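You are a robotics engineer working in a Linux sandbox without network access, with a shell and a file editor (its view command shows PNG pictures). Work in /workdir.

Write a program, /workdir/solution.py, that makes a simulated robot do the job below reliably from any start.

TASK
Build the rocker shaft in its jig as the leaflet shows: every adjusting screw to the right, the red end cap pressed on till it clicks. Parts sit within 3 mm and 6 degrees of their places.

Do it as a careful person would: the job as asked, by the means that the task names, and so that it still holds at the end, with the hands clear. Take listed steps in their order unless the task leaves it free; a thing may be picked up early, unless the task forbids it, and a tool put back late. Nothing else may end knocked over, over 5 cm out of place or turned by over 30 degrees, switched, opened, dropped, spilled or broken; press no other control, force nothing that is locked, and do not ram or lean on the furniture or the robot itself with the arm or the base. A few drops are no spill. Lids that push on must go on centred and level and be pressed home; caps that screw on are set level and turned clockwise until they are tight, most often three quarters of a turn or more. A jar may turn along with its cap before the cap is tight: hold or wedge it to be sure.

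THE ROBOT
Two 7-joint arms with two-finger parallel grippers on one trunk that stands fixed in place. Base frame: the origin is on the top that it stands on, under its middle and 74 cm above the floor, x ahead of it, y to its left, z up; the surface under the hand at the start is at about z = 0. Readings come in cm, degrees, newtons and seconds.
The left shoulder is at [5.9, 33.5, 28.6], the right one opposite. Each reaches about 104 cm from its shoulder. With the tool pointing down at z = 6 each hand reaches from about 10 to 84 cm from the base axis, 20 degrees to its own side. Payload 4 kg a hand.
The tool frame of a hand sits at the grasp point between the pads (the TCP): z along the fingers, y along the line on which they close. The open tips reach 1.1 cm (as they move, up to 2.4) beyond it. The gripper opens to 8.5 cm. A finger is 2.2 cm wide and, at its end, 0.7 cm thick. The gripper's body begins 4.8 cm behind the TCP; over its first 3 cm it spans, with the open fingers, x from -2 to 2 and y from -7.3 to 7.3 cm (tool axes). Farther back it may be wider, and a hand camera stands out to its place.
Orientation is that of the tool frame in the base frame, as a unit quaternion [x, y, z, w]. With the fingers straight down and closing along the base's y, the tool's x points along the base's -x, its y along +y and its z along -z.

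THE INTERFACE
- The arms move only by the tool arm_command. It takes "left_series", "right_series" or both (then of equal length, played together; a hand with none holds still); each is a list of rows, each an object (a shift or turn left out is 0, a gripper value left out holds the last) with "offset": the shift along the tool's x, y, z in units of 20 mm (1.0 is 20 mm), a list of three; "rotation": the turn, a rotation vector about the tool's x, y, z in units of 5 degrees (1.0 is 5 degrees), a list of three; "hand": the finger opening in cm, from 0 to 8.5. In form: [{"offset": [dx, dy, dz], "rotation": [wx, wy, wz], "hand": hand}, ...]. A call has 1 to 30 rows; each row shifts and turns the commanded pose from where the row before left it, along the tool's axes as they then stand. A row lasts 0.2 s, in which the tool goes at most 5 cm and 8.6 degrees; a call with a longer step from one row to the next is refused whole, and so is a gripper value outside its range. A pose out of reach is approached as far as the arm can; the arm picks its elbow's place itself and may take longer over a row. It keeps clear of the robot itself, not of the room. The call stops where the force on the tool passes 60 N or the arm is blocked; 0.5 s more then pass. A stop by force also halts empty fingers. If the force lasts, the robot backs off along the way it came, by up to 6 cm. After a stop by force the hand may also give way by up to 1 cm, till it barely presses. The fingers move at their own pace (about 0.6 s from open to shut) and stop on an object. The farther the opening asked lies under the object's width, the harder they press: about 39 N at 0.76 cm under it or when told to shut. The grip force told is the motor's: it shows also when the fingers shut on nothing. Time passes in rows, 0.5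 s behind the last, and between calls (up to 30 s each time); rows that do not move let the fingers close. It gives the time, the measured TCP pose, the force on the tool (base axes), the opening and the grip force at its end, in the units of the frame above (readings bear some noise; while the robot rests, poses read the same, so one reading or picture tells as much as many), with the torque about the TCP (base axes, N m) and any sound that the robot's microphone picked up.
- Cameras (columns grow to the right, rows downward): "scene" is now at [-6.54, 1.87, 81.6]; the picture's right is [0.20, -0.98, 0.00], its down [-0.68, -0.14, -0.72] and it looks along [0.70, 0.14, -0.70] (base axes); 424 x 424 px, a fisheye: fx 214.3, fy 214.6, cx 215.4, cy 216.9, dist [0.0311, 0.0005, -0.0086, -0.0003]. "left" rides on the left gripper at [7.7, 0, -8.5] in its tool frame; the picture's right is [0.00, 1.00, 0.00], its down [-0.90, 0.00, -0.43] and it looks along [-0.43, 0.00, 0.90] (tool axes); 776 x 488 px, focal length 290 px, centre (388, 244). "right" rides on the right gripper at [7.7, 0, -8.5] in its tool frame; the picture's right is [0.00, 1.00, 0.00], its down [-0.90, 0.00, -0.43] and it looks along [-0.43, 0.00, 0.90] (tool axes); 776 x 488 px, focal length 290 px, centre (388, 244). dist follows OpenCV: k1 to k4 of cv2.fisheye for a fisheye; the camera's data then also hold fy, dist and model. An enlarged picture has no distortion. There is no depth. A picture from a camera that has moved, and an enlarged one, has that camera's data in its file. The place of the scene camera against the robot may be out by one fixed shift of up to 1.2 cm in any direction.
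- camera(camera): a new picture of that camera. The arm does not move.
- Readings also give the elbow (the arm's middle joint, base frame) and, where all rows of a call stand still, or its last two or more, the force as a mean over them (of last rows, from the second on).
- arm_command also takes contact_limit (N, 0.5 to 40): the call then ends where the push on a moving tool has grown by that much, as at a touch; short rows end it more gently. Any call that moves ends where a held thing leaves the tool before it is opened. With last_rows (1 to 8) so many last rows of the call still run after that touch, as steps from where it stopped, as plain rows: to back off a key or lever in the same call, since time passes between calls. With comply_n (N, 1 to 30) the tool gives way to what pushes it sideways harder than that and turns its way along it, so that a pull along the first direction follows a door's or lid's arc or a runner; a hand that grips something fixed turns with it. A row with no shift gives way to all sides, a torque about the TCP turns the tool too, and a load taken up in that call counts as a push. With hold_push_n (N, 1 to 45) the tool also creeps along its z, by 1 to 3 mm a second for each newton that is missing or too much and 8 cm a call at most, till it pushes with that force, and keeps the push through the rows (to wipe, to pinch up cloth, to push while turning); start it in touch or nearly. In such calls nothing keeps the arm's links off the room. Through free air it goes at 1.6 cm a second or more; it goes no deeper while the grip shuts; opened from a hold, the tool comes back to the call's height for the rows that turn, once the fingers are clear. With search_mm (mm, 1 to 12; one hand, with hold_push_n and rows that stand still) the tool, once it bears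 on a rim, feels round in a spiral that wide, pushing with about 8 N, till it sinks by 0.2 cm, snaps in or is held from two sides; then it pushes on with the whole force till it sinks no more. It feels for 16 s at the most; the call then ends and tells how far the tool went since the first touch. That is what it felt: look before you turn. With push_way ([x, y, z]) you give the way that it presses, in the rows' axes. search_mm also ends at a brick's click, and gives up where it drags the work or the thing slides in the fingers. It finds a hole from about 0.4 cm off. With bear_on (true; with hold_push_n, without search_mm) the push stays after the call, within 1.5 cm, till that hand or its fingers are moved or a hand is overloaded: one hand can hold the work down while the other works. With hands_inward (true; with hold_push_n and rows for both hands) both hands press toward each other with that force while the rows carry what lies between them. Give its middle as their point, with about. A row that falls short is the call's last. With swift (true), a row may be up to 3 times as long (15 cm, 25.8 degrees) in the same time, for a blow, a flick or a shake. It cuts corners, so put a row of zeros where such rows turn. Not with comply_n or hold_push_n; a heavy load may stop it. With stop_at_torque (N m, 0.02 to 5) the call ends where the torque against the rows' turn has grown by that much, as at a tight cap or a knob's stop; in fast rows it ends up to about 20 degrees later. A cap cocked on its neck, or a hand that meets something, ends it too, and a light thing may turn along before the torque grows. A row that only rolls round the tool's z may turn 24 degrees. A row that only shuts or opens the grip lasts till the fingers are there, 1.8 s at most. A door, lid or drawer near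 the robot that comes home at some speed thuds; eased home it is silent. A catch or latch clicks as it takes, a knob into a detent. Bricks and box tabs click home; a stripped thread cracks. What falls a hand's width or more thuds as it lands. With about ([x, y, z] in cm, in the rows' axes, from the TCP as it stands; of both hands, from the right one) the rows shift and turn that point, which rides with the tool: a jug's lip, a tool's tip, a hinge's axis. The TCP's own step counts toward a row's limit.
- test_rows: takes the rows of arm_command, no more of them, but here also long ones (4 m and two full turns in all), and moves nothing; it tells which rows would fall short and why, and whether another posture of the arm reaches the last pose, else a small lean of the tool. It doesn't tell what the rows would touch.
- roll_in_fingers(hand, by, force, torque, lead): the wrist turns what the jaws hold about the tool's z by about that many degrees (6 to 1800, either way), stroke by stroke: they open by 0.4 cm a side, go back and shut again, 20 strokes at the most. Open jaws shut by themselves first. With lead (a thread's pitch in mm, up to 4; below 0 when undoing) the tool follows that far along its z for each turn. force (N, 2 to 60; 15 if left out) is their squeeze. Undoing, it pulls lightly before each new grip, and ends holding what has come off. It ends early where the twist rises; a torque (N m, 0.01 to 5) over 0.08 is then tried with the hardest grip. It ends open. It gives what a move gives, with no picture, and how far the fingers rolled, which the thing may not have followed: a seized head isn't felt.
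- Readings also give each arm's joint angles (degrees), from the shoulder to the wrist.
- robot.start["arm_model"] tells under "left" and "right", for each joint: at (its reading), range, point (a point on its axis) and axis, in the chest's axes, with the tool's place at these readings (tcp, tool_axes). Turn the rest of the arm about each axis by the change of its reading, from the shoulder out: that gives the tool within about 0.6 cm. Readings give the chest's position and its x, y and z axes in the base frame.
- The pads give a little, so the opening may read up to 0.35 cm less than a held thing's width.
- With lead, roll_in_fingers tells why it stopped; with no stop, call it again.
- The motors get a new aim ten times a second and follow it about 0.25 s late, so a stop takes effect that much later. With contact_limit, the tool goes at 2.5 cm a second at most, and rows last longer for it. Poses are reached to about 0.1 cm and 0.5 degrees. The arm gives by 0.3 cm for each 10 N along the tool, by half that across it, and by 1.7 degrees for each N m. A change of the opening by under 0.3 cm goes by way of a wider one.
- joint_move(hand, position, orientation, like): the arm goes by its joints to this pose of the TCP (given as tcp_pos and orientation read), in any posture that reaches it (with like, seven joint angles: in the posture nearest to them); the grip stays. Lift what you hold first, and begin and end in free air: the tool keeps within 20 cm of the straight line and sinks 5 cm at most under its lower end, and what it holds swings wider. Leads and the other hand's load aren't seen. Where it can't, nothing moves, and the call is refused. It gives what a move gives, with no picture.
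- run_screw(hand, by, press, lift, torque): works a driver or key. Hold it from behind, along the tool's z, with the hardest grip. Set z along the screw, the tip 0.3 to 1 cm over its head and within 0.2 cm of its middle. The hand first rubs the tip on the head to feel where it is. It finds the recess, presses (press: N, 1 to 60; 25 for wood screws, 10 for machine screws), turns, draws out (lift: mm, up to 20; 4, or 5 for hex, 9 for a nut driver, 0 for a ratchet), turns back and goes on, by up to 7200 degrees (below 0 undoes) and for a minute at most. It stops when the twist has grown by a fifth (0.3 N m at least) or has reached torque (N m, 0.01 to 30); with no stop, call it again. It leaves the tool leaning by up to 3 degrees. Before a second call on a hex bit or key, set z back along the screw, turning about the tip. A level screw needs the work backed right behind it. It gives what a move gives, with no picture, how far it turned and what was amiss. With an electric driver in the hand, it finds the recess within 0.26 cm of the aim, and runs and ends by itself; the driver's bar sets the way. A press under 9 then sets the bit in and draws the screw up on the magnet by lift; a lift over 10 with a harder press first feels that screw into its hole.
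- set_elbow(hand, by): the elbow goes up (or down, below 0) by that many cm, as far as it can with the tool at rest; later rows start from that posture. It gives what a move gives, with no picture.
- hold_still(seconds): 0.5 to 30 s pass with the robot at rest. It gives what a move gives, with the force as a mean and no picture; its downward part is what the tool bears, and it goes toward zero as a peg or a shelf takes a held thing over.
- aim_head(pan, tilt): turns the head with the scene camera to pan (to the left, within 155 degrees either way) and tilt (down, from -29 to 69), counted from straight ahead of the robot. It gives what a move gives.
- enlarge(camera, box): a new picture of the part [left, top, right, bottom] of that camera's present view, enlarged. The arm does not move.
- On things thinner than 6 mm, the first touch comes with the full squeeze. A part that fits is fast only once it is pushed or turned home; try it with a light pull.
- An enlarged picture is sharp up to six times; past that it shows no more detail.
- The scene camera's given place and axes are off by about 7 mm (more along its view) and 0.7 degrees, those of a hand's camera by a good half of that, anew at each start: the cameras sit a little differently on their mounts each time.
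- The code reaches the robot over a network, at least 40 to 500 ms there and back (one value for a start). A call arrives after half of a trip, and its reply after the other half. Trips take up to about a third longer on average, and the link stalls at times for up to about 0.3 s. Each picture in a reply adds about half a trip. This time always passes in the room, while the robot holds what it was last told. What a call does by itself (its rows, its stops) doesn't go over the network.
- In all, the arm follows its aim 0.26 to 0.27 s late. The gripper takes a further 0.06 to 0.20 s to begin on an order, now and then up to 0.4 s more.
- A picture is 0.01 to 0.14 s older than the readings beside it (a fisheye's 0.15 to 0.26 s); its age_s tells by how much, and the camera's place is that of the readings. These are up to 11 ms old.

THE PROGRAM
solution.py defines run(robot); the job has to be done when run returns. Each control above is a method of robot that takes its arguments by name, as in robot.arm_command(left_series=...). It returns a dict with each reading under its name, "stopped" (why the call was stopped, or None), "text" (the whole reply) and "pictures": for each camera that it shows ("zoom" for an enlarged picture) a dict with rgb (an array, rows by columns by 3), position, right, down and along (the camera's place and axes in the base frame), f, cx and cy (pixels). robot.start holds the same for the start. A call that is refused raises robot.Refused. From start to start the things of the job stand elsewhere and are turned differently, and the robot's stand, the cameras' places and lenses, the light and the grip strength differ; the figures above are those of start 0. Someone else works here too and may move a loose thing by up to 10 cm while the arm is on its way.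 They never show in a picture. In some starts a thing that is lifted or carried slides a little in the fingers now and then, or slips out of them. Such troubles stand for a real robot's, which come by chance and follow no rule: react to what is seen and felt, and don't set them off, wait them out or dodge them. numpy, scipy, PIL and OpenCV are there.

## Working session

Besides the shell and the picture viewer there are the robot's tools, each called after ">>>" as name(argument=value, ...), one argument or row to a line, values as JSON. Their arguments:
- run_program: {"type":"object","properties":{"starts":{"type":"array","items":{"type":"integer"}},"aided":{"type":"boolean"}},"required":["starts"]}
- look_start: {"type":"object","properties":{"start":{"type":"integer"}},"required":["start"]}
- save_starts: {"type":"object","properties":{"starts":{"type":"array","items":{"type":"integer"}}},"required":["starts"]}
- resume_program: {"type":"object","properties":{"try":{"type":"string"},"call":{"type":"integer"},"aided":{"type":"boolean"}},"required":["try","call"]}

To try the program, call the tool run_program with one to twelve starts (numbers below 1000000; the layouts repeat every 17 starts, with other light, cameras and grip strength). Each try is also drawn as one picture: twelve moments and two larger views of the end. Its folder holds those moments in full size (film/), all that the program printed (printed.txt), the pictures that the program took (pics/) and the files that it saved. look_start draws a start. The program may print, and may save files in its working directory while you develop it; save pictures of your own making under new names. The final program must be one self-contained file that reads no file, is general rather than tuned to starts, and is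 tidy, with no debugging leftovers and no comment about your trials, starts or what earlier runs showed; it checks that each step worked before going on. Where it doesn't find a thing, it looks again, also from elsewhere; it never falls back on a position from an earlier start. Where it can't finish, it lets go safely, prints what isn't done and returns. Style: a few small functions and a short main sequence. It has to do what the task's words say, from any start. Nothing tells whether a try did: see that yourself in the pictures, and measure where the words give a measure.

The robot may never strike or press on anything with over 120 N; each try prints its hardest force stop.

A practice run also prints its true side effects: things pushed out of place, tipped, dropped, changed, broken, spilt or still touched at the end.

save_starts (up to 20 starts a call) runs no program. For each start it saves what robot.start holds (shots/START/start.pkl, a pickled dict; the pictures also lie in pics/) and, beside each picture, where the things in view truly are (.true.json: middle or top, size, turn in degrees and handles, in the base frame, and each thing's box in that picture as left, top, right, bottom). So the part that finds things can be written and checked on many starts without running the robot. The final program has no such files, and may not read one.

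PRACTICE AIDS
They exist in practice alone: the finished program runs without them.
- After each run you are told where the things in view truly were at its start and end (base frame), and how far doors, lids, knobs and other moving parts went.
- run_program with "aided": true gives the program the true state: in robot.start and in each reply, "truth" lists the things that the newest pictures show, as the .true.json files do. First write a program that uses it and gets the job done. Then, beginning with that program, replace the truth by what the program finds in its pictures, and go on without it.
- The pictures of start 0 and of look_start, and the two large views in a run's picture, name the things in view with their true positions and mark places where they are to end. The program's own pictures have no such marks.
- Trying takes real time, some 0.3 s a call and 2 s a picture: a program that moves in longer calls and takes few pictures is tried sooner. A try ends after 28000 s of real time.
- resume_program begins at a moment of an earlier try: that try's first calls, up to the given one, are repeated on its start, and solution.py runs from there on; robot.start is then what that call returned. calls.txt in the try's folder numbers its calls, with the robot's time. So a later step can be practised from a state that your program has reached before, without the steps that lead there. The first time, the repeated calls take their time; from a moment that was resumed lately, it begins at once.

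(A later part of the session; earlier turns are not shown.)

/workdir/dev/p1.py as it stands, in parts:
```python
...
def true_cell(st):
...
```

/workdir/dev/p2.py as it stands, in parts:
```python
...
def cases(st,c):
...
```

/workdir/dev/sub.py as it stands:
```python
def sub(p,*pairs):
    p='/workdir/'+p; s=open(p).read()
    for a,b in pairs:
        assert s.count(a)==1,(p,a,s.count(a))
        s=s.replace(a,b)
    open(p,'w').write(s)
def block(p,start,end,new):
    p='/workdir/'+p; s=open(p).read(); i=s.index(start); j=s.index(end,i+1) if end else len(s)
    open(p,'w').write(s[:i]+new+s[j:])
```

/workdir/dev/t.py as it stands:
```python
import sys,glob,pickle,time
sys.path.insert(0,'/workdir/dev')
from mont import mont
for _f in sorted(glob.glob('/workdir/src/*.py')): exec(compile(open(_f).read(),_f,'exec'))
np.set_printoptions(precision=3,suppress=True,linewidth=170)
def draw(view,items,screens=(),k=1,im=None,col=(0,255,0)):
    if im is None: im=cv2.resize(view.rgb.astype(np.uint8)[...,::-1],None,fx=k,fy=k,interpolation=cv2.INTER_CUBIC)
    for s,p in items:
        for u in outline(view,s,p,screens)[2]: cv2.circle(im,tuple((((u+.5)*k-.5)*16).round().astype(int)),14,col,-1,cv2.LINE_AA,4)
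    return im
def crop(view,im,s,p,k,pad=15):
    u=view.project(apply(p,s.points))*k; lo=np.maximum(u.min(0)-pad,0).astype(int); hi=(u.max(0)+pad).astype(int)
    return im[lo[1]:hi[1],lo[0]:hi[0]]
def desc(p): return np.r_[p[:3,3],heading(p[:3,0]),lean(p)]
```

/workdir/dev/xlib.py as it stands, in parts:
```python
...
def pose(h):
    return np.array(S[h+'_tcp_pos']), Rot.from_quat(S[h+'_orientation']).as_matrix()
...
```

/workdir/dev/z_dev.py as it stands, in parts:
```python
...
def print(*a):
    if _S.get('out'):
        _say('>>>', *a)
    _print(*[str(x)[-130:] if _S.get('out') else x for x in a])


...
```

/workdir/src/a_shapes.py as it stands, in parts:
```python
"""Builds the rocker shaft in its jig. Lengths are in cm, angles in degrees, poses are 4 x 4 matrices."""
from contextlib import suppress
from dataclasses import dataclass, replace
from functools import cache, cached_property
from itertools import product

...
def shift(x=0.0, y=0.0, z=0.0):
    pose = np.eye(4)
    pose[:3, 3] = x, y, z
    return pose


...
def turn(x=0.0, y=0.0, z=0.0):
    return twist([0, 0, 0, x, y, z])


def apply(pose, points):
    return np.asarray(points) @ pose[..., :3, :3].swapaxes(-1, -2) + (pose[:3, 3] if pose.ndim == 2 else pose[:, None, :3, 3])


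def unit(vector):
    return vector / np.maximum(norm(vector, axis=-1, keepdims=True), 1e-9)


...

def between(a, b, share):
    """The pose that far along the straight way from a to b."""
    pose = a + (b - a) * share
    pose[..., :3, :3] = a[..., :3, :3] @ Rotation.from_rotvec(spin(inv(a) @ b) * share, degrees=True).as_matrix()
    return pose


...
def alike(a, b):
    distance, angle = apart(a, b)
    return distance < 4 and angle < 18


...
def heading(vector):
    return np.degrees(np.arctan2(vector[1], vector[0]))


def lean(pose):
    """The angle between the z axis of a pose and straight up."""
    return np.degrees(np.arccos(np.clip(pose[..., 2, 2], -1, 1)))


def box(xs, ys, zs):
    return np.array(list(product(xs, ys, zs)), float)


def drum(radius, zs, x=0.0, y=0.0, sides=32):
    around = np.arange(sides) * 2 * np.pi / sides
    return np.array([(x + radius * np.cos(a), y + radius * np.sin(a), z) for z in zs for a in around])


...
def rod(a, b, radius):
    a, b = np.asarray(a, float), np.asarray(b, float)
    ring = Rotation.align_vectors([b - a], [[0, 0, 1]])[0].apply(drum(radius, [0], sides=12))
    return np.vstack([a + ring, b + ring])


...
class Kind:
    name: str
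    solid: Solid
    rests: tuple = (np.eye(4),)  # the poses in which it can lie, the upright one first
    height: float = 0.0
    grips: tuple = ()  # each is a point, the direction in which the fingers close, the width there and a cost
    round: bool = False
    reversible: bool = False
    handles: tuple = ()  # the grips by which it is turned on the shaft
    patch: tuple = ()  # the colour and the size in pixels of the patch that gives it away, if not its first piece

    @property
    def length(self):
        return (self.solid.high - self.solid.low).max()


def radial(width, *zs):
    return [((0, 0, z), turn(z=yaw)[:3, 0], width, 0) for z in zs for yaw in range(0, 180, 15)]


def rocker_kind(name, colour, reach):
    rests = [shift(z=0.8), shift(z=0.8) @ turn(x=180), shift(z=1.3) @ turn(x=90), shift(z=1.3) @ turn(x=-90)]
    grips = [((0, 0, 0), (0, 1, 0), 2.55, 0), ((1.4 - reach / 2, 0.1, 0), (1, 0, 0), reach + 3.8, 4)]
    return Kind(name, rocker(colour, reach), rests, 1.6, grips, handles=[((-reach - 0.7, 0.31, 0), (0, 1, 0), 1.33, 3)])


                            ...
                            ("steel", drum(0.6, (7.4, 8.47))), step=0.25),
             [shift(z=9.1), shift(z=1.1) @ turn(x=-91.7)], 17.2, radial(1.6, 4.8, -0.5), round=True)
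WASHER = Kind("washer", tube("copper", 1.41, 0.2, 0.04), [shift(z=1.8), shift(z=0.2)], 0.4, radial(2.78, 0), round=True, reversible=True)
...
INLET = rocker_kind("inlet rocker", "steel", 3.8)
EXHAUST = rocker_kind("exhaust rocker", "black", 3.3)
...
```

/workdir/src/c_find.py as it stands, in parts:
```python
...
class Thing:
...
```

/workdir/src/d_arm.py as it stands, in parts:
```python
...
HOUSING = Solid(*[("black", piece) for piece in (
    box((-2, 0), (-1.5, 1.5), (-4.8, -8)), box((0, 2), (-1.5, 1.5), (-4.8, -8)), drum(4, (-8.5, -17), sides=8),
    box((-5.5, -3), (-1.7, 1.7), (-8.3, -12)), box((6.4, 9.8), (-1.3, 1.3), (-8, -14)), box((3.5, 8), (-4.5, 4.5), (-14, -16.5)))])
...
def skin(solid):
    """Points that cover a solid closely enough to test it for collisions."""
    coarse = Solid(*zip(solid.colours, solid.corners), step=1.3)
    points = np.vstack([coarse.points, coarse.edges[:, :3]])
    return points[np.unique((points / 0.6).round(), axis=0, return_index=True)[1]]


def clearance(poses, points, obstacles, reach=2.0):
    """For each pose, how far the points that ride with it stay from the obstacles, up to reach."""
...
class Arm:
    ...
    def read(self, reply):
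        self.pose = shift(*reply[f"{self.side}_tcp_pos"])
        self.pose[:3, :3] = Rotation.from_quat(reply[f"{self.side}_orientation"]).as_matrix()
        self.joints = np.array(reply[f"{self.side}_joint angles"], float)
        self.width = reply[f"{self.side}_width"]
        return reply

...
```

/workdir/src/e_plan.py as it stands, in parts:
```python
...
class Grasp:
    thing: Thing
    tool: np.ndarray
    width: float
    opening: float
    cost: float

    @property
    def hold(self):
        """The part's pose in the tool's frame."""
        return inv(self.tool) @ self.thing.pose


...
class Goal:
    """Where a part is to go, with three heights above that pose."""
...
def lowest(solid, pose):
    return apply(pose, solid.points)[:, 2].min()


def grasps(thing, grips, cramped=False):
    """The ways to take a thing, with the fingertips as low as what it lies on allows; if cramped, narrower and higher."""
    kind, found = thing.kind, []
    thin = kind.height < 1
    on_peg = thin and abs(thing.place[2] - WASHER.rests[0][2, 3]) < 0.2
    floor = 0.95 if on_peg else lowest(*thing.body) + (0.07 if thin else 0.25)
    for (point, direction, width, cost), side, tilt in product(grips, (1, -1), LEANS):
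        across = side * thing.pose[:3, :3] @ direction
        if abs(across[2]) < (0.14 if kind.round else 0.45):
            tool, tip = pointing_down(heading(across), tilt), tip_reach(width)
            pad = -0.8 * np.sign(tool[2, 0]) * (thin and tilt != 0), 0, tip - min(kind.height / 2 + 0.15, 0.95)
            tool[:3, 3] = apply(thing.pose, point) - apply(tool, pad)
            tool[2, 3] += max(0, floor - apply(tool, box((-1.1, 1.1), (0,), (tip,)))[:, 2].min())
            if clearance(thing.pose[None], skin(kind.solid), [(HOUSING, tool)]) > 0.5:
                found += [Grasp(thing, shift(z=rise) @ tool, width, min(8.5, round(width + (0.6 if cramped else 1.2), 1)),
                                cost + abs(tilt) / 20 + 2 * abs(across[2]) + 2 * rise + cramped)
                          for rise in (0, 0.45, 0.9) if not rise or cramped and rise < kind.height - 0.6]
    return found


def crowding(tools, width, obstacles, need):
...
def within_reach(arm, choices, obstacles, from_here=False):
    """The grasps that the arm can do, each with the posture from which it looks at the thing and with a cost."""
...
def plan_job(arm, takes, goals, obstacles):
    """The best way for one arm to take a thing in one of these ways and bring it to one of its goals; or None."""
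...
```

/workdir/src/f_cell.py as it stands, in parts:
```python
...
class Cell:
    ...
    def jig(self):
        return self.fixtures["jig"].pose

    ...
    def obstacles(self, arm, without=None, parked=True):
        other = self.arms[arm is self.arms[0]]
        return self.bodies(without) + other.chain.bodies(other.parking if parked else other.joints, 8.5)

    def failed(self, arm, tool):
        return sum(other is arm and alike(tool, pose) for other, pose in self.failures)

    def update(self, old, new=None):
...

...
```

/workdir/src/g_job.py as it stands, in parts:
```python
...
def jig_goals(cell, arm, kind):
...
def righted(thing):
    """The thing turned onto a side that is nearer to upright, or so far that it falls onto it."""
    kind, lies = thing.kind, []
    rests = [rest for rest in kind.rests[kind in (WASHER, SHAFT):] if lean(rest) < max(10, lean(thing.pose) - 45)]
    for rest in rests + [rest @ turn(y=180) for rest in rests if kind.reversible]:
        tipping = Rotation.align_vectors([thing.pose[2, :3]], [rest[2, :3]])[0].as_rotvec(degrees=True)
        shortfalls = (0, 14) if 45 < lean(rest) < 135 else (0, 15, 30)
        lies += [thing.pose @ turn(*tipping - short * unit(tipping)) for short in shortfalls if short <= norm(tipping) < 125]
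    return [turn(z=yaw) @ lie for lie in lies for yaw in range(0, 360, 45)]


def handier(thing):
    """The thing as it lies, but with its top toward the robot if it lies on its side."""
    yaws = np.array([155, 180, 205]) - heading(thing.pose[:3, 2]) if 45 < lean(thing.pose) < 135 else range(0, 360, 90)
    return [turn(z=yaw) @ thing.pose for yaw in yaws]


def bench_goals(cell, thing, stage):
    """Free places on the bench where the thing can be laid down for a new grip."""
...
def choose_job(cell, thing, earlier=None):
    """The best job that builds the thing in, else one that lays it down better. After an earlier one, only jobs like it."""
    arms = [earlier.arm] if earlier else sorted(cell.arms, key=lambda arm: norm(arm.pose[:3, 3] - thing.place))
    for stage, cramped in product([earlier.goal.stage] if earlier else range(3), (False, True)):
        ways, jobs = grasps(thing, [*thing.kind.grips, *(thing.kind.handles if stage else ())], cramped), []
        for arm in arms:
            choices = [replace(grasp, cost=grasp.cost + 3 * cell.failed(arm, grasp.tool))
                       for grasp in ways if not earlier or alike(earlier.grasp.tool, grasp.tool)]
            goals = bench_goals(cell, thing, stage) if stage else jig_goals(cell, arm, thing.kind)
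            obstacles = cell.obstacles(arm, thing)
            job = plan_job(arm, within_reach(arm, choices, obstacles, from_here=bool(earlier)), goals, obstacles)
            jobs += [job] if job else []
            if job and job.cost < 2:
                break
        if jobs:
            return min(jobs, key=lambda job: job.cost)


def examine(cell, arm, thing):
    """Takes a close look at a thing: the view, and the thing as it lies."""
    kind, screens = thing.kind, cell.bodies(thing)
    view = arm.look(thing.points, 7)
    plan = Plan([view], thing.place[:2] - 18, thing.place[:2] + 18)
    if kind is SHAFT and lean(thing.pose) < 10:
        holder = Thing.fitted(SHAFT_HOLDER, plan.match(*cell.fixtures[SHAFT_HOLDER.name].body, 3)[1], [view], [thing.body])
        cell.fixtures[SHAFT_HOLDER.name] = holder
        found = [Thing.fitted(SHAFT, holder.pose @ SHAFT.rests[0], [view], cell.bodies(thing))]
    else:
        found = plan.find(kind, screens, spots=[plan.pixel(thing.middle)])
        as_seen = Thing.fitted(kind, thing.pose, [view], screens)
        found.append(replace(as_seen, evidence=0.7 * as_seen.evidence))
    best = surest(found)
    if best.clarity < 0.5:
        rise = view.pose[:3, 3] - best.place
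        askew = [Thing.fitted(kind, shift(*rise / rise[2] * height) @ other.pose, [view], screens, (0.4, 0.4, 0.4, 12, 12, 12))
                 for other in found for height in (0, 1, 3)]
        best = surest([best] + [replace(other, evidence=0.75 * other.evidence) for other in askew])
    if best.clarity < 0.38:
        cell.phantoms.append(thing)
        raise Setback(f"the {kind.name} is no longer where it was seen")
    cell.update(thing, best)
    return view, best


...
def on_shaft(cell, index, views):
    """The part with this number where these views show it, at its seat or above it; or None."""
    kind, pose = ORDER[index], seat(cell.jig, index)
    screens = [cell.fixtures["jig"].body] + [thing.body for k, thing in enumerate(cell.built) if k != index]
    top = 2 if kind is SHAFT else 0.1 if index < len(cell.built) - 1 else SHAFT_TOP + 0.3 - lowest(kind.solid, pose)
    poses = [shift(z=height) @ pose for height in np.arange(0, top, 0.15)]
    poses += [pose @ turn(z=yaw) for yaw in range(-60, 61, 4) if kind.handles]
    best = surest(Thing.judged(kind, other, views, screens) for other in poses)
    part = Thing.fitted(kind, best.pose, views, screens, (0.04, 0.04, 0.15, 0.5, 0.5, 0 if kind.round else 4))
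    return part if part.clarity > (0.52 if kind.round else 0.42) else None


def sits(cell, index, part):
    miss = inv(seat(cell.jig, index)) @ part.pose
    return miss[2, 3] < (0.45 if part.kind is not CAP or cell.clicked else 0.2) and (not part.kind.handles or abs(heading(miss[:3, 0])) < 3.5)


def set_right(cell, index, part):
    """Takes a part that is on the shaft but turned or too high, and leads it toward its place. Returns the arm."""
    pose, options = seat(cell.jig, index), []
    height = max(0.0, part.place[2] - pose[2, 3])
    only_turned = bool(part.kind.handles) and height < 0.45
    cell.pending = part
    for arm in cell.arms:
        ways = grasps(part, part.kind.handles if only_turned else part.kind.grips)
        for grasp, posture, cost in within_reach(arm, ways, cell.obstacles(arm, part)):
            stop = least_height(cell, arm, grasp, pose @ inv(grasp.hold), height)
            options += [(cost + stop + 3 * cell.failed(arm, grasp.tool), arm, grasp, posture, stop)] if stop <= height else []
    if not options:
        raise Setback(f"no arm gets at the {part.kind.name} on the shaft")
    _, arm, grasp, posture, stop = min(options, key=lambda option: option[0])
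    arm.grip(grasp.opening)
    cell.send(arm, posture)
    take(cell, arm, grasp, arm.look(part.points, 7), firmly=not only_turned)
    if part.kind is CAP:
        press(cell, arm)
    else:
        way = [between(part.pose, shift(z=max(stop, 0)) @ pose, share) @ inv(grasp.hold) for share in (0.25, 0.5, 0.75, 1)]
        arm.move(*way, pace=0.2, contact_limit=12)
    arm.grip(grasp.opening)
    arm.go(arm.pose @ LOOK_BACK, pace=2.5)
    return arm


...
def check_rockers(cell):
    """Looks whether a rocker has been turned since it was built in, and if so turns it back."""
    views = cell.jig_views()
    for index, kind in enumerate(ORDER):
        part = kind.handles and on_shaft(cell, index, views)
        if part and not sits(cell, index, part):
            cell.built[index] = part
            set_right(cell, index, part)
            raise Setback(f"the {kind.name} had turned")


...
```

View /workdir/view/a.png

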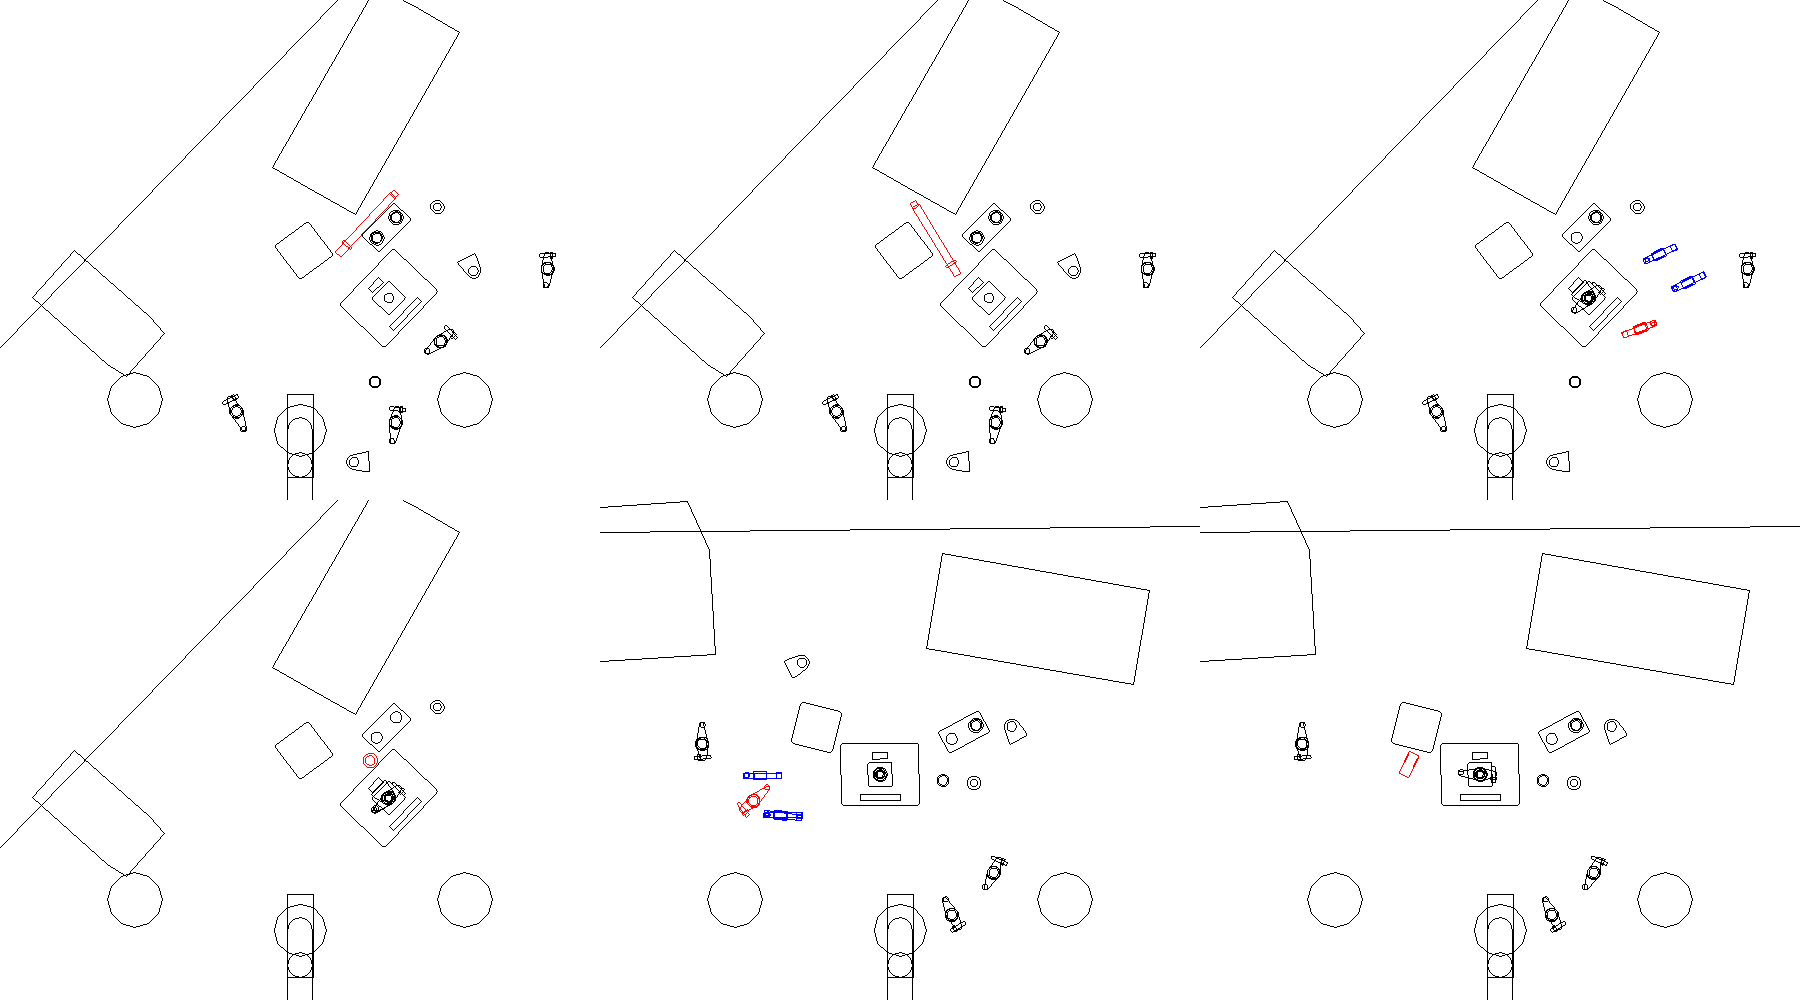

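```bash
cd /workdir/dev && cat > p3.py <<'EOF'
from p2 import *
c=true_cell(19)
for i,t in enumerate(cases(19,c)):
    if i==4: break
c.loose=[x for x in c.loose]
for k,r in (INLET,2),(INLET,3),(EXHAUST,2),(EXHAUST,3):
  for xy in (24,26),(30,28),(22,-16),(35,-33):
    row=''
    for yaw in range(0,360,45):
        t=Thing(k,shift(*xy)@turn(z=yaw-heading(k.rests[r][:3,2]))@k.rests[r]); c.loose=[t]
        s=''
        for arm in c.arms:
            ob=c.obstacles(arm,t); tk=within_reach(arm,grasps(t,k.grips),ob)
            j=plan_job(arm,tk,bench_goals(c,t,1),ob)
            s+=arm.side[0] if j else '-'
        row+=f' {yaw}:{s}'
    print(k.name[:3],r,xy,row,flush=True)
t=Thing(INLET,shift(24,26)@turn(z=180-heading(INLET.rests[2][:3,2]))@INLET.rests[2])
for g in grasps(t,INLET.grips): print(g.width, round(180-lean(g.tool)), g.tool[:3,2], g.tool[:3,3], g.cost)
print(len(righted(t)), [round(lean(x)) for x in righted(t)[::8]])
EOF
OMP_NUM_THREADS=1 python3 p3.py
```

```text
inl 2 (24, 26)  0:lr 45:l- 90:-- 135:-- 180:-- 225:-r 270:lr 315:lr
inl 2 (30, 28)  0:lr 45:l- 90:l- 135:-- 180:-- 225:-r 270:lr 315:lr
inl 2 (22, -16)  0:lr 45:lr 90:lr 135:lr 180:l- 225:-- 270:l- 315:lr
inl 2 (35, -33)  0:-r 45:lr 90:lr 135:l- 180:l- 225:-- 270:-r 315:-r
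inl 3 (24, 26)  0:lr 45:l- 90:-- 135:-- 180:-- 225:-r 270:lr 315:lr
inl 3 (30, 28)  0:l- 45:l- 90:l- 135:-- 180:-- 225:-r 270:lr 315:lr
inl 3 (22, -16)  0:lr 45:lr 90:lr 135:lr 180:l- 225:-- 270:l- 315:lr
inl 3 (35, -33)  0:-r 45:lr 90:lr 135:l- 180:l- 225:-- 270:-r 315:-r
exh 2 (24, 26)  0:lr 45:l- 90:-- 135:-- 180:-- 225:-r 270:lr 315:lr
exh 2 (30, 28)  0:lr 45:l- 90:l- 135:-- 180:-- 225:-r 270:lr 315:lr
exh 2 (22, -16)  0:lr 45:lr 90:lr 135:lr 180:l- 225:-- 270:l- 315:lr
exh 2 (35, -33)  0:-r 45:lr 90:lr 135:l- 180:l- 225:-- 270:-r 315:-r
exh 3 (24, 26)  0:lr 45:l- 90:-- 135:-- 180:-- 225:-r 270:lr 315:lr
exh 3 (30, 28)  0:l- 45:l- 90:l- 135:-- 180:-- 225:-r 270:lr 315:lr
exh 3 (22, -16)  0:lr 45:lr 90:lr 135:lr 180:l- 225:-- 270:l- 315:lr
exh 3 (35, -33)  0:-r 45:lr 90:lr 135:l- 180:l- 225:-- 270:-r 315:-r
7.6 0 [-0. -0. -1.] [24.    26.5    1.866] 4.0
7.6 20 [-0.342 -0.    -0.94 ] [24.159 26.5    1.838] 5.0
7.6 20 [ 0.342  0.    -0.94 ] [23.841 26.5    1.838] 5.0
7.6 33 [-0.545 -0.    -0.839] [24.254 26.5    1.791] 5.65
7.6 33 [ 0.545  0.    -0.839] [23.746 26.5    1.791] 5.65
7.6 45 [-0.707 -0.    -0.707] [24.329 26.5    1.729] 6.25
7.6 45 [ 0.707  0.    -0.707] [23.671 26.5    1.729] 6.25
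7.6 0 [ 0. -0. -1.] [24.    26.5    1.866] 4.0
7.6 20 [ 0.342 -0.    -0.94 ] [23.841 26.5    1.838] 5.0
7.6 20 [-0.342  0.    -0.94 ] [24.159 26.5    1.838] 5.0
7.6 33 [ 0.545 -0.    -0.839] [23.746 26.5    1.791] 5.65
7.6 33 [-0.545  0.    -0.839] [24.254 26.5    1.791] 5.65
7.6 45 [ 0.707 -0.    -0.707] [23.671 26.5    1.729] 6.25
7.6 45 [-0.707  0.    -0.707] [24.329 26.5    1.729] 6.25
24 [0, 15, 30]
```

```bash
cd /workdir/dev && cat sub.py && cat > /tmp/ed.py <<'EOF'
import sys; sys.path.insert(0,'/workdir/dev')
from sub import *
A='/workdir/src/a_shapes.py'; G='/workdir/src/g_job.py'
sub(A,("from contextlib import suppress\n","from contextlib import suppress\nfrom copy import copy\n"),
 ("from itertools import product","from itertools import islice, product"),
 ("    handles: tuple = ()  # the grips by which it is turned on the shaft","    handles: tuple = ()  # further grips, good only for moving it about"),
 ("""    @property
    def length(self):
        return (self.solid.high - self.solid.low).max()
""","""    @property
    def length(self):
        return (self.solid.high - self.solid.low).max()

    @property
    def swivels(self):
        return "rocker" in self.name

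    @property
    def all_grips(self):
        return [*self.grips, *self.handles, ((0, 0, 0), (0, 0, 1), self.height, 2)][:None if self.height < 8 else -1]
"""),
 ("17.2, radial(1.6, 4.8, -0.5), round=True)","17.2, radial(1.6, 4.8, -0.5), round=True,\n             handles=radial(1.6, -3.8, 2.2, 6.5))"))
block(G,"def handier(thing):","def examine(cell",'''def bench_goals(cell, thing, lies, stage):
    """Free places on the bench where the thing can be laid down in one of these ways, at any heading."""
    solid, obstacles = thing.kind.solid, cell.obstacles(cell.arms[0], thing) + [cell.arms[0].chain.column]
    spots = apply(cell.jig, box(range(-28, 29, 4), range(-16, 13, 4), (0,)))
    room = clearance(np.array([shift(*spot) for spot in spots]), np.array([[0, 0, 0.5]]), obstacles, 12)
    costs = (12 - room) / 4 + norm(spots - cell.jig[:3, 3], axis=1) / 20 + norm(spots - thing.place, axis=1) / 50
    costs[(room < 6) | (spots[:, 0] < 18)] = np.inf
    lies = [turn(z=yaw) @ shift(*-lie[:2, 3], 0.1 - lowest(solid, lie)) @ lie for lie in lies for yaw in range(0, 360, 45)]
    goals = [Goal(shift(*spots[i]) @ lie, 3.4, 0.9, 3.4, costs[i], stage) for i in np.argsort(costs)[:12:3] if costs[i] < np.inf for lie in lies]
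    return [goal for goal in goals if clearance(goal.pose[None], skin(solid), obstacles) > 1]


def handier_goals(cell, thing):
    """Places on the bench from which the thing, lying on the same side as now, could be righted or built in."""
    later, goals = copy(cell), bench_goals(cell, thing, [thing.pose], 2)
    later.update(thing)
    goals = [goals[i] for i in cell.rng.permutation(len(goals))]
    return list(islice((goal for goal in goals if choose_job(later, Thing(thing.kind, goal.pose), stages=(0, 1))), 5))


def choose_job(cell, thing, earlier=None, stages=(0, 1, 2)):
    """The best job that builds the thing in, else one that lays it down better. After an earlier one, only jobs like it."""
    arms = [earlier.arm] if earlier else sorted(cell.arms, key=lambda arm: norm(arm.pose[:3, 3] - thing.place))
    for stage in [earlier.goal.stage] if earlier else stages:
        goals = stage and (bench_goals(cell, thing, righted(thing), 1) if stage == 1 else handier_goals(cell, thing))
        for cramped in False, True:
            ways, jobs = grasps(thing, thing.kind.all_grips if stage else thing.kind.grips, cramped), []
            for arm in arms:
                choices = [replace(grasp, cost=grasp.cost + 3 * cell.failed(arm, grasp.tool))
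                           for grasp in ways if not earlier or alike(earlier.grasp.tool, grasp.tool)]
                obstacles = cell.obstacles(arm, thing)
                takes = within_reach(arm, choices, obstacles, from_here=bool(earlier))
                job = plan_job(arm, takes, goals if stage else jig_goals(cell, arm, thing.kind), obstacles)
                jobs += [job] if job else []
                if job and job.cost < 2:
                    break
            if jobs:
                return min(jobs, key=lambda job: job.cost)


''')
sub(G,("    return [turn(z=yaw) @ lie for lie in lies for yaw in range(0, 360, 45)]\n","    return lies\n"),
 ("range(-60, 61, 4) if kind.handles]","range(-60, 61, 4) if kind.swivels]"),
 ("(not part.kind.handles or","(not part.kind.swivels or"),
 ("bool(part.kind.handles) and height","part.kind.swivels and height"),
 ("part = kind.handles and on_shaft","part = kind.swivels and on_shaft"))
EOF
python3 /tmp/ed.py && (OMP_NUM_THREADS=1 python3 p1.py 19 > /tmp/p19.txt 2>&1 &) ; cd /workdir/dev && OMP_NUM_THREADS=1 timeout 570 python3 p1.py 21; cat /tmp/p19.txt
```

```text
def sub(p,*pairs):
    p='/workdir/'+p; s=open(p).read()
    for a,b in pairs:
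        assert s.count(a)==1,(p,a,s.count(a))
        s=s.replace(a,b)
    open(p,'w').write(s)
def block(p,start,end,new):
    p='/workdir/'+p; s=open(p).read(); i=s.index(start); j=s.index(end,i+1) if end else len(s)
    open(p,'w').write(s[:i]+new+s[j:])
shaft r1 [ 41. -13.] | NONE 1s
shaft r1 [32. -7.] | r2 c8.0 0>0 w1.6 z6 | r2 c5.5 0>0 w1.6 z22 | r2 c3.1 0>0 w1.6 z3 | r2 c2.8 0>0 w1.6 z3 6s
shaft r1 [38. -7.] | NONE 1s
washer r1 [ 34. -11.] | r0 c3.3 20>20 w2.78 z3 1s
inlet r r1 [  9. -12.] | l1 c15.8 33>43 w7.6 z22 | r1 c10.7 20>40 w7.6 z3 | r0 c2.4 0>0 w2.55 z3 3s
inlet r r2 [ 14. -15.] | l2 c10.8 0>0 w7.6 z3 | r1 c9.8 20>40 w7.6 z3 | l0 c1.3 0>0 w2.55 z3 3s
pedesta r1 [ 34. -29.] | l1 c6.2 20>40 w3.8 z3 | r0 c5.7 20>20 w4.4 z3 2s
pedesta r2 [ 33. -27.] | r1 c8.5 45>15 w4.4 z3 | l0 c1.5 0>0 w3.8 z3 1s
exhaust r1 [ 14. -22.] | l2 c7.2 20>20 w2.55 z3 | r1 c11.7 45>31 w7.1 z6 | r0 c11.8 45>45 w7.1 z3 5s
exhaust r3 [ 20. -28.] | l2 c9.7 0>0 w7.1 z3 | r2 c7.7 20>20 w7.1 z3 | r2 c8.0 20>20 w7.1 z3 | r2 c7.7 20>20 w7.1 z3 5s
spacer r1 [ 13. -20.] | l2 c6.6 0>0 w2.28 z3 | r0 c7.5 45>45 w2.28 z3 2s
exhaust r2 [ 37. -24.] | r2 c8.8 0>0 w7.1 z3 | l1 c9.7 20>40 w7.1 z3 | r0 c2.3 0>0 w2.55 z3 3s
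washer r1 [ 34. -14.] | NONE 7s
end cap r1 [ 36. -34.] | r2 c3.1 0>0 w2.56 z3 | r1 c5.7 33>49 w2.56 z3 | l1 c11.7 33>41 w2.56 z22 | l0 c2.7 20>20 w2.56 z3 8s
end cap r2 [ 41. -27.] | r0 c7.2 45>45 w2.56 z6 1s
shaft r1 [21.  9.] | l0 c6.3 45>47 w1.6 z3 0s
shaft r1 [22. 11.] | r2 c3.6 0>0 w1.6 z3 | r2 c2.8 0>0 w1.6 z3 | r0 c8.2 45>47 w1.6 z3 3s
shaft r1 [46. 11.] | l0 c5.7 45>47 w1.6 z3 0s
washer r1 [ 33. -12.] | r0 c1.7 0>0 w2.78 z3 1s
inlet r r1 [26. 29.] | r1 c11.1 33>43 w7.6 z3 | r2 c6.3 0>0 w7.6 z3 | r2 c5.6 0>0 w7.6 z3 | r2 c6.3 0>0 w7.6 z3 4s
inlet r r2 [48. 21.] | r0 c14.5 45>45 w7.6 z6 0s
pedesta r1 [56. 15.] | r1 c5.8 20>40 w3.8 z6 | r0 c2.7 0>0 w3.8 z3 1s
pedesta r2 [34. 18.] | NONE 1s
exhaust r1 [21. -1.] | r1 c13.9 33>43 w7.1 z3 | l1 c9.7 20>40 w7.1 z3 | l0 c2.2 0>0 w2.55 z3 3s
exhaust r3 [ 14. -13.] | l1 c9.7 20>40 w7.1 z3 | l0 c2.4 0>0 w2.55 z3 1s
spacer r1 [23. -9.] | r0 c6.4 45>45 w2.28 z6 0s
exhaust r2 [ 0. -9.] | NONE 1s
washer r1 [44. -4.] | r0 c1.6 0>0 w2.78 z3 1s
end cap r1 [32. -9.] | r1 c6.6 33>43 w2.56 z3 | l2 c1.7 0>0 w2.56 z3 | l2 c1.4 0>0 w2.56 z3 | l2 c1.7 0>0 w2.56 z3 6s
end cap r2 [34. -7.] | l0 c7.5 45>45 w2.56 z3 1sTraceback (most recent call last):
  File "/tmp/ed.py", line 4, in <module>
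    sub(A,("from contextlib import suppress\n","from contextlib import suppress\nfrom copy import copy\n"),
    ~~~^^^^^^^^^^^^^^^^^^^^^^^^^^^^^^^^^^^^^^^^^^^^^^^^^^^^^^^^^^^^^^^^^^^^^^^^^^^^^^^^^^^^^^^^^^^^^^^^^^^^
     ("from itertools import product","from itertools import islice, product"),
     ^^^^^^^^^^^^^^^^^^^^^^^^^^^^^^^^^^^^^^^^^^^^^^^^^^^^^^^^^^^^^^^^^^^^^^^^^^
    ...<15 lines>...
    """),
    ^^^^^
     ("17.2, radial(1.6, 4.8, -0.5), round=True)","17.2, radial(1.6, 4.8, -0.5), round=True,\n             handles=radial(1.6, -3.8, 2.2, 6.5))"))
     ^^^^^^^^^^^^^^^^^^^^^^^^^^^^^^^^^^^^^^^^^^^^^^^^^^^^^^^^^^^^^^^^^^^^^^^^^^^^^^^^^^^^^^^^^^^^^^^^^^^^^^^^^^^^^^^^^^^^^^^^^^^^^^^^^^^^^^^^^^^^^
  File "/workdir/dev/sub.py", line 2, in sub
    p='/workdir/'+p; s=open(p).read()
                       ~~~~^^^
FileNotFoundError: [Errno 2] No such file or directory: '/workdir//workdir/src/a_shapes.py'
```

```bash
cd /workdir/dev && python3 - <<'EOF'
s=open('/tmp/ed.py').read()
s=s.replace("A='/workdir/src/a_shapes.py'; G='/workdir/src/g_job.py'","A='src/a_shapes.py'; G='src/g_job.py'")
s=s.replace('''
    @property
    def all_grips(self):
        return [*self.grips, *self.handles, ((0, 0, 0), (0, 0, 1), self.height, 2)][:None if self.height < 8 else -1]
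''','')
s=s.replace("thing.kind.all_grips if stage else thing.kind.grips","[*thing.kind.grips, *(thing.kind.handles if stage else ())]")
s+='''
sub(A,("def rocker_kind(name","def axial(width):\\n    return [((0, 0, 0), (0, 0, 1), width, 2)]\\n\\n\\ndef rocker_kind(name"),
 ("(0, 1, 0), 1.33, 3)])","(0, 1, 0), 1.33, 3), *axial(1.6)])"),
 ("""radial(2.28, 0),
              round=True, reversible=True)""","""radial(2.28, 0),
              round=True, reversible=True, handles=axial(2.2))"""),
 ("1.4, radial(2.56, 0), round=True)","1.4, radial(2.56, 0), round=True,\\n           handles=axial(1.35))"),
 ("4.4, 1)], reversible=True)","4.4, 1)], reversible=True, handles=axial(2.0))"))
'''
open('/tmp/ed.py','w').write(s)
EOF
python3 /tmp/ed.py && (OMP_NUM_THREADS=1 python3 p1.py 19 > /tmp/p19.txt 2>&1 &) ; cd /workdir/dev && OMP_NUM_THREADS=1 timeout 570 python3 p1.py 21; cat /tmp/p19.txt
```

```text
shaft r1 [ 41. -13.] | r2 c5.3 20>20 w1.6 z6 | l0 c8.4 45>47 w1.6 z22 24s
shaft r1 [32. -7.] | r2 c4.6 0>0 w1.6 z6 | l0 c7.5 45>47 w1.6 z22 12s
shaft r1 [38. -7.] | NONE 8s
washer r1 [ 34. -11.] | r0 c3.3 20>20 w2.78 z3 1s
inlet r r1 [  9. -12.] | l1 c15.8 33>43 w7.6 z22 | r1 c10.7 20>40 w7.6 z3 | r0 c2.4 0>0 w2.55 z3 3s
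inlet r r2 [ 14. -15.] | l2 c5.6 0>0 w1.6 z3 | r1 c9.6 20>40 w7.6 z3 | r0 c1.0 0>0 w2.55 z3 6s
pedesta r1 [ 34. -29.] | l1 c6.2 20>40 w3.8 z3 | r0 c5.7 20>20 w4.4 z3 2s
pedesta r2 [ 33. -27.] | r1 c8.7 33>27 w4.4 z3 | r0 c4.7 20>20 w4.4 z3 1s
exhaust r1 [ 14. -22.] | l2 c15.1 20>20 w7.1 z21 | r1 c11.0 33>43 w7.1 z3 | r2 c5.9 20>20 w1.6 z3 | r0 c11.0 45>45 w7.1 z3 13s
exhaust r3 [ 20. -28.] | l2 c7.5 20>20 w1.6 z3 | r1 c10.9 33>27 w7.1 z3 | r0 c10.1 45>45 w2.55 z21 7s
spacer r1 [ 13. -20.] | l2 c5.8 0>0 w2.28 z3 | l1 c6.1 20>40 w2.28 z3 | l0 c1.1 0>0 w2.28 z3 5s
exhaust r2 [ 37. -24.] | r2 c4.6 0>0 w1.6 z3 | l1 c9.8 20>40 w7.1 z3 | r0 c2.7 20>20 w2.55 z3 5s
washer r1 [ 34. -14.] | NONE 9s
end cap r1 [ 36. -34.] | r2 c3.9 0>0 w2.56 z3 | r1 c5.3 33>43 w2.56 z3 | r1 c6.3 33>41 w2.56 z3 | r0 c1.6 0>0 w2.56 z3 13s
end cap r2 [ 41. -27.] | r0 c7.2 45>45 w2.56 z6 0s
shaft r1 [21.  9.] | l0 c6.3 45>47 w1.6 z3 1s
shaft r1 [22. 11.] | r2 c3.0 0>0 w1.6 z3 | l0 c6.4 45>47 w1.6 z3 9s
shaft r1 [46. 11.] | l0 c5.7 45>47 w1.6 z3 0s
washer r1 [ 33. -12.] | r0 c1.7 0>0 w2.78 z3 1s
inlet r r1 [26. 29.] | r1 c11.1 33>43 w7.6 z3 | r2 c4.4 0>0 w1.6 z3 | r1 c9.6 33>27 w7.6 z3 | r0 c2.4 0>0 w2.55 z3 10s
inlet r r2 [48. 21.] | r0 c14.5 45>45 w7.6 z6 0s
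pedesta r1 [56. 15.] | r1 c5.8 20>40 w3.8 z6 | r0 c2.7 0>0 w3.8 z3 2s
pedesta r2 [34. 18.] | r2 c5.1 0>0 w2.0 z3 | r1 c6.7 20>40 w4.4 z3 | r0 c1.7 0>0 w3.8 z3 9s
exhaust r1 [21. -1.] | r1 c14.1 33>43 w7.1 z3 | l1 c10.3 20>40 w7.1 z3 | l0 c2.2 0>0 w2.55 z3 4s
exhaust r3 [ 14. -13.] | l1 c9.7 20>40 w7.1 z3 | l0 c2.4 0>0 w2.55 z3 1s
spacer r1 [23. -9.] | r0 c6.4 45>45 w2.28 z6 0s
exhaust r2 [ 0. -9.] | l2 c11.5 20>20 w1.6 z22 | l0 c11.9 45>45 w7.1 z3 3s
washer r1 [44. -4.] | r0 c1.6 0>0 w2.78 z3 1s
end cap r1 [32. -9.] | r1 c6.6 33>43 w2.56 z3 | l2 c2.7 0>0 w2.56 z3 | r1 c6.2 45>29 w2.56 z3 | l0 c0.7 0>0 w2.56 z3 10s
end cap r2 [34. -7.] | l0 c7.5 45>45 w2.56 z3 1s
```

```bash
cd /workdir/dev && cat > /tmp/ed.py <<'EOF'
import sys; sys.path.insert(0,'/workdir/dev')
from sub import *
E='src/e_plan.py'
sub(E,('''    tool: np.ndarray
    width: float
    opening: float
    cost: float

    @property
    def hold(self):
        """The part's pose in the tool's frame."""
        return inv(self.tool) @ self.thing.pose
''','''    tool: np.ndarray
    hold: np.ndarray  # the part's pose in the tool's frame, once the pads have squared it up
    width: float
    opening: float
    cost: float
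'''),
('''            if clearance(thing.pose[None], skin(kind.solid), [(HOUSING, tool)]) > 0.5:
                found += [Grasp(thing, shift(z=rise) @ tool, width, min(8.5, round(width + (0.6 if cramped else 1.2), 1)),
                                cost + abs(tilt) / 20 + 2 * abs(across[2]) + 2 * rise + cramped)
                          for rise in (0, 0.45, 0.9) if not rise or cramped and rise < kind.height - 0.6]
''','''            if clearance(thing.pose[None], skin(kind.solid), [(HOUSING, tool)]) > 0.5:
                squared = thing.pose @ turn(*tipping(side * np.array(direction), tool[:3, 1] @ thing.pose[:3, :3]))
                opening = min(8.5, round(width + (0.6 if cramped else 1.2), 1))
                found += [Grasp(thing, shift(z=rise) @ tool, inv(shift(z=rise) @ tool) @ squared, width, opening,
                                cost + abs(tilt) / 20 + 2 * abs(across[2]) + 2 * rise + cramped)
                          for rise in (0, 0.45, 0.9) if not rise or cramped and rise < kind.height - 0.6]
'''))
sub('src/a_shapes.py',('''def between(a, b, share):''','''def tipping(a, b):
    """The rotation vector that turns direction a onto direction b by the shortest way."""
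    return Rotation.align_vectors([b], [a])[0].as_rotvec(degrees=True)


def between(a, b, share):'''),
('''    ring = Rotation.align_vectors([b - a], [[0, 0, 1]])[0].apply(drum(radius, [0], sides=12))
''','''    ring = apply(turn(*tipping((0, 0, 1), b - a)), drum(radius, [0], sides=12))
'''))
sub('src/g_job.py',('''        tipping = Rotation.align_vectors([thing.pose[2, :3]], [rest[2, :3]])[0].as_rotvec(degrees=True)
''','''        way = tipping(rest[2, :3], thing.pose[2, :3])
'''),('''turn(*tipping - short * unit(tipping)) for short in shortfalls if short <= norm(tipping) < 125]''','''turn(*way - short * unit(way)) for short in shortfalls if short <= norm(way) < 125]'''))
EOF
python3 /tmp/ed.py && cd /workdir && ./mk.sh && cd dev && OMP_NUM_THREADS=1 python3 - <<'EOF'
from t import *
t=Thing(INLET,shift(30,0,1.5)@turn(z=30)@turn(x=16))
g=grasps(t,INLET.grips)[0]; print(g.hold, g.tool@g.hold)
t=Thing(INLET,shift(30,0,.8)@turn(z=30))
for g in grasps(t,INLET.grips)[::5]: print(np.abs(g.tool@g.hold-t.pose).max())
EOF
```

```text
1632 solution.py
[[-1.     0.    -0.     0.   ]
 [ 0.     1.    -0.     0.   ]
 [ 0.     0.    -1.     1.492]
 [ 0.     0.     0.     1.   ]] [[ 0.866 -0.5   -0.    30.   ]
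 [ 0.5    0.866 -0.     0.   ]
 [ 0.    -0.     1.     1.5  ]
 [ 0.     0.     0.     1.   ]]
1.5621282970103094e-15
2.4424906541753444e-15
5.9396931817445875e-15
6.661338147750939e-16
2.220446049250313e-15
3.552713678800501e-15
```

>>> run_program(
  starts=[36,4,17,0],
  aided=true,
)

```text
start 36: the program ran to its end; ended at 602 s after 344 calls; force stops 0; side effects: none; picture: runs/019_start36/film.png
truly, at the start (base frame, cm): rocker shaft middle [40.5, 16.7, 9.1], turned -105.0 degrees; thrust washer middle [38.2, -10.3, 1.8], turned -61.0 degrees; inlet rocker middle [37.7, 39.7, 0.8], turned -175.0 degrees; rocker pedestal middle [53.1, 20.3, 1.0], turned 28.0 degrees; exhaust rocker middle [3.2, -10.2, 0.8], turned -150.0 degrees; spacer tube middle [29.9, -8.6, 1.1], turned 60.0 degrees; inlet rocker middle [34.9, 27.6, 0.8], turned -168.0 degrees; rocker pedestal middle [40.0, -22.7, 1.0], turned 118.0 degrees; exhaust rocker middle [11.2, -18.7, 0.8], turned -23.0 degrees; thrust washer middle [40.9, -15.2, 1.8], turned -61.0 degrees; end cap middle [29.4, -14.8, 0.7], turned 165.0 degrees; washer holder middle [39.6, -12.8, 1.1], turned -61.0 degrees; shaft holder middle [40.5, 16.7, 1.5], turned -105.0 degrees; leaflet middle [61.7, -28.3, 13.3], turned -100.0 degrees
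truly, at the end (base frame, cm): rocker shaft middle [31.0, 4.0, 10.1], turned -120.0 degrees; thrust washer middle [31.0, 4.0, 4.5], turned -51.0 degrees; inlet rocker middle [30.9, 4.5, 12.9], turned -90.0 degrees; rocker pedestal middle [31.8, 4.0, 14.7], turned -90.0 degrees; exhaust rocker middle [30.9, 4.2, 16.5], turned -90.0 degrees; spacer tube middle [31.0, 4.0, 11.0], turned 66.0 degrees; inlet rocker middle [30.9, 4.5, 5.5], turned -91.0 degrees; rocker pedestal middle [31.8, 4.0, 7.3], turned -91.0 degrees; exhaust rocker middle [30.9, 4.2, 9.1], turned -91.0 degrees; thrust washer middle [31.0, 4.0, 17.5], turned -61.0 degrees; end cap middle [31.0, 4.0, 18.5], turned 166.0 degrees
Setback: the inlet rocker slipped out.
The rocker shaft is built.

start 4: the program ran to its end; ended at 530 s after 325 calls; force stops 0; side effects: none; picture: runs/019_start4/film.png
truly, at the start (base frame, cm): rocker shaft middle [35.9, -0.8, 9.1], turned -54.0 degrees; thrust washer middle [38.4, -15.4, 1.8], turned -44.0 degrees; inlet rocker middle [3.3, 12.4, 0.8], turned 28.0 degrees; rocker pedestal middle [-6.4, -11.6, 1.0], turned -177.0 degrees; exhaust rocker middle [17.5, -28.0, 0.8], turned -47.0 degrees; inlet rocker middle [1.0, -19.2, 0.8], turned -5.0 degrees; rocker pedestal middle [32.5, -34.3, 1.0], turned -61.0 degrees; exhaust rocker middle [32.0, -49.6, 0.8], turned 1.0 degrees; thrust washer middle [42.5, -19.2, 1.8], turned -44.0 degrees; end cap middle [44.6, -27.5, 0.7], turned 171.0 degrees; leaflet middle [65.8, -13.6, 13.3], turned -31.0 degrees; shaft holder middle [35.9, -0.8, 1.5], turned -54.0 degrees; washer holder middle [40.5, -17.3, 1.1], turned -44.0 degrees
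truly, at the end (base frame, cm): rocker shaft middle [26.2, -17.7, 10.1], turned -45.0 degrees; thrust washer middle [26.2, -17.7, 4.5], turned -31.0 degrees; inlet rocker middle [25.8, -17.4, 12.9], turned -45.0 degrees; rocker pedestal middle [26.7, -17.1, 7.3], turned -45.0 degrees; exhaust rocker middle [25.9, -17.6, 9.1], turned -43.0 degrees; spacer tube middle [26.1, -17.7, 11.0], turned 167.0 degrees; inlet rocker middle [25.8, -17.4, 5.5], turned -46.0 degrees; rocker pedestal middle [26.7, -17.1, 14.7], turned -45.0 degrees; exhaust rocker middle [25.9, -17.5, 16.5], turned -44.0 degrees; thrust washer middle [26.2, -17.7, 17.5], turned -29.0 degrees; end cap middle [26.2, -17.7, 18.5], turned -175.0 degrees
The rocker shaft is built.

start 17: the program ran to its end; ended at 682 s after 352 calls; force stops 0; side effects: none; picture: runs/019_start17/film.png
truly, at the start (base frame, cm): rocker shaft middle [49.6, 12.0, 9.1], turned -109.0 degrees; thrust washer middle [36.8, -16.6, 1.8], turned -107.0 degrees; inlet rocker middle [20.8, 23.2, 0.8], turned -66.0 degrees; rocker pedestal middle [34.6, 28.9, 1.0], turned -77.0 degrees; exhaust rocker middle [23.4, -17.8, 0.8], turned -171.0 degrees; spacer tube middle [51.6, 20.9, 1.1], turned -46.0 degrees; inlet rocker middle [38.6, 19.3, 0.8], turned -9.0 degrees; rocker pedestal middle [15.1, 2.5, 1.0], turned -104.0 degrees; exhaust rocker middle [12.3, -22.7, 0.8], turned -101.0 degrees; thrust washer middle [35.2, -22.0, 1.8], turned -107.0 degrees; end cap middle [30.1, -8.9, 0.7], turned -116.0 degrees; shaft holder middle [49.6, 12.0, 1.5], turned -109.0 degrees; leaflet middle [55.4, -19.6, 13.3], turned -89.0 degrees; washer holder middle [36.0, -19.3, 1.1], turned -107.0 degrees
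truly, at the end (base frame, cm): rocker shaft middle [31.0, 4.0, 10.1], turned -121.0 degrees; thrust washer middle [31.0, 4.0, 4.5], turned -103.0 degrees; inlet rocker middle [30.9, 4.5, 12.9], turned -90.0 degrees; rocker pedestal middle [31.8, 4.0, 14.7], turned -90.0 degrees; exhaust rocker middle [30.9, 4.3, 9.1], turned -91.0 degrees; spacer tube middle [31.0, 4.0, 11.0], turned -44.0 degrees; inlet rocker middle [31.0, 4.5, 5.5], turned -91.0 degrees; rocker pedestal middle [31.8, 4.0, 7.3], turned -91.0 degrees; exhaust rocker middle [31.0, 4.3, 16.5], turned -90.0 degrees; thrust washer middle [31.0, 4.0, 17.5], turned -107.0 degrees; end cap middle [31.0, 4.0, 18.5], turned -111.0 degrees
Setback: the spacer slipped out.
Setback: the end cap has moved.
The rocker shaft is built.

start 0: the program ran to its end; ended at 590 s after 317 calls; force stops 0; side effects: none; picture: runs/019_start0/film.png
truly, at the start (base frame, cm): rocker shaft middle [49.6, 12.1, 9.1], turned -109.0 degrees; thrust washer middle [36.8, -16.6, 1.8], turned -107.0 degrees; inlet rocker middle [20.8, 23.2, 0.8], turned -66.0 degrees; rocker pedestal middle [34.6, 28.9, 1.0], turned -77.0 degrees; exhaust rocker middle [23.4, -17.8, 0.8], turned -171.0 degrees; spacer tube middle [51.5, 21.0, 1.1], turned -46.0 degrees; inlet rocker middle [38.6, 19.3, 0.8], turned -9.0 degrees; rocker pedestal middle [15.1, 2.6, 1.0], turned -104.0 degrees; exhaust rocker middle [12.3, -22.7, 0.8], turned -101.0 degrees; thrust washer middle [35.2, -21.9, 1.8], turned -107.0 degrees; end cap middle [30.1, -8.8, 0.7], turned -115.0 degrees; shaft holder middle [49.6, 12.1, 1.5], turned -109.0 degrees; leaflet middle [55.4, -19.6, 13.3], turned -89.0 degrees; washer holder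 middle [36.0, -19.3, 1.1], turned -107.0 degrees
truly, at the end (base frame, cm): rocker shaft middle [31.0, 4.0, 10.1], turned -122.0 degrees; thrust washer middle [31.0, 4.0, 4.5], turned -86.0 degrees; inlet rocker middle [30.9, 4.5, 12.9], turned -90.0 degrees; rocker pedestal middle [31.8, 4.0, 14.7], turned -90.0 degrees; exhaust rocker middle [30.9, 4.2, 9.1], turned -89.0 degrees; spacer tube middle [31.0, 4.0, 11.0], turned -43.0 degrees; inlet rocker middle [30.9, 4.5, 5.5], turned -89.0 degrees; rocker pedestal middle [31.8, 4.0, 7.3], turned -89.0 degrees; exhaust rocker middle [30.9, 4.3, 16.5], turned -91.0 degrees; thrust washer middle [31.0, 4.0, 17.5], turned -106.0 degrees; end cap middle [31.0, 4.0, 18.5], turned -115.0 degrees
The rocker shaft is built.
```

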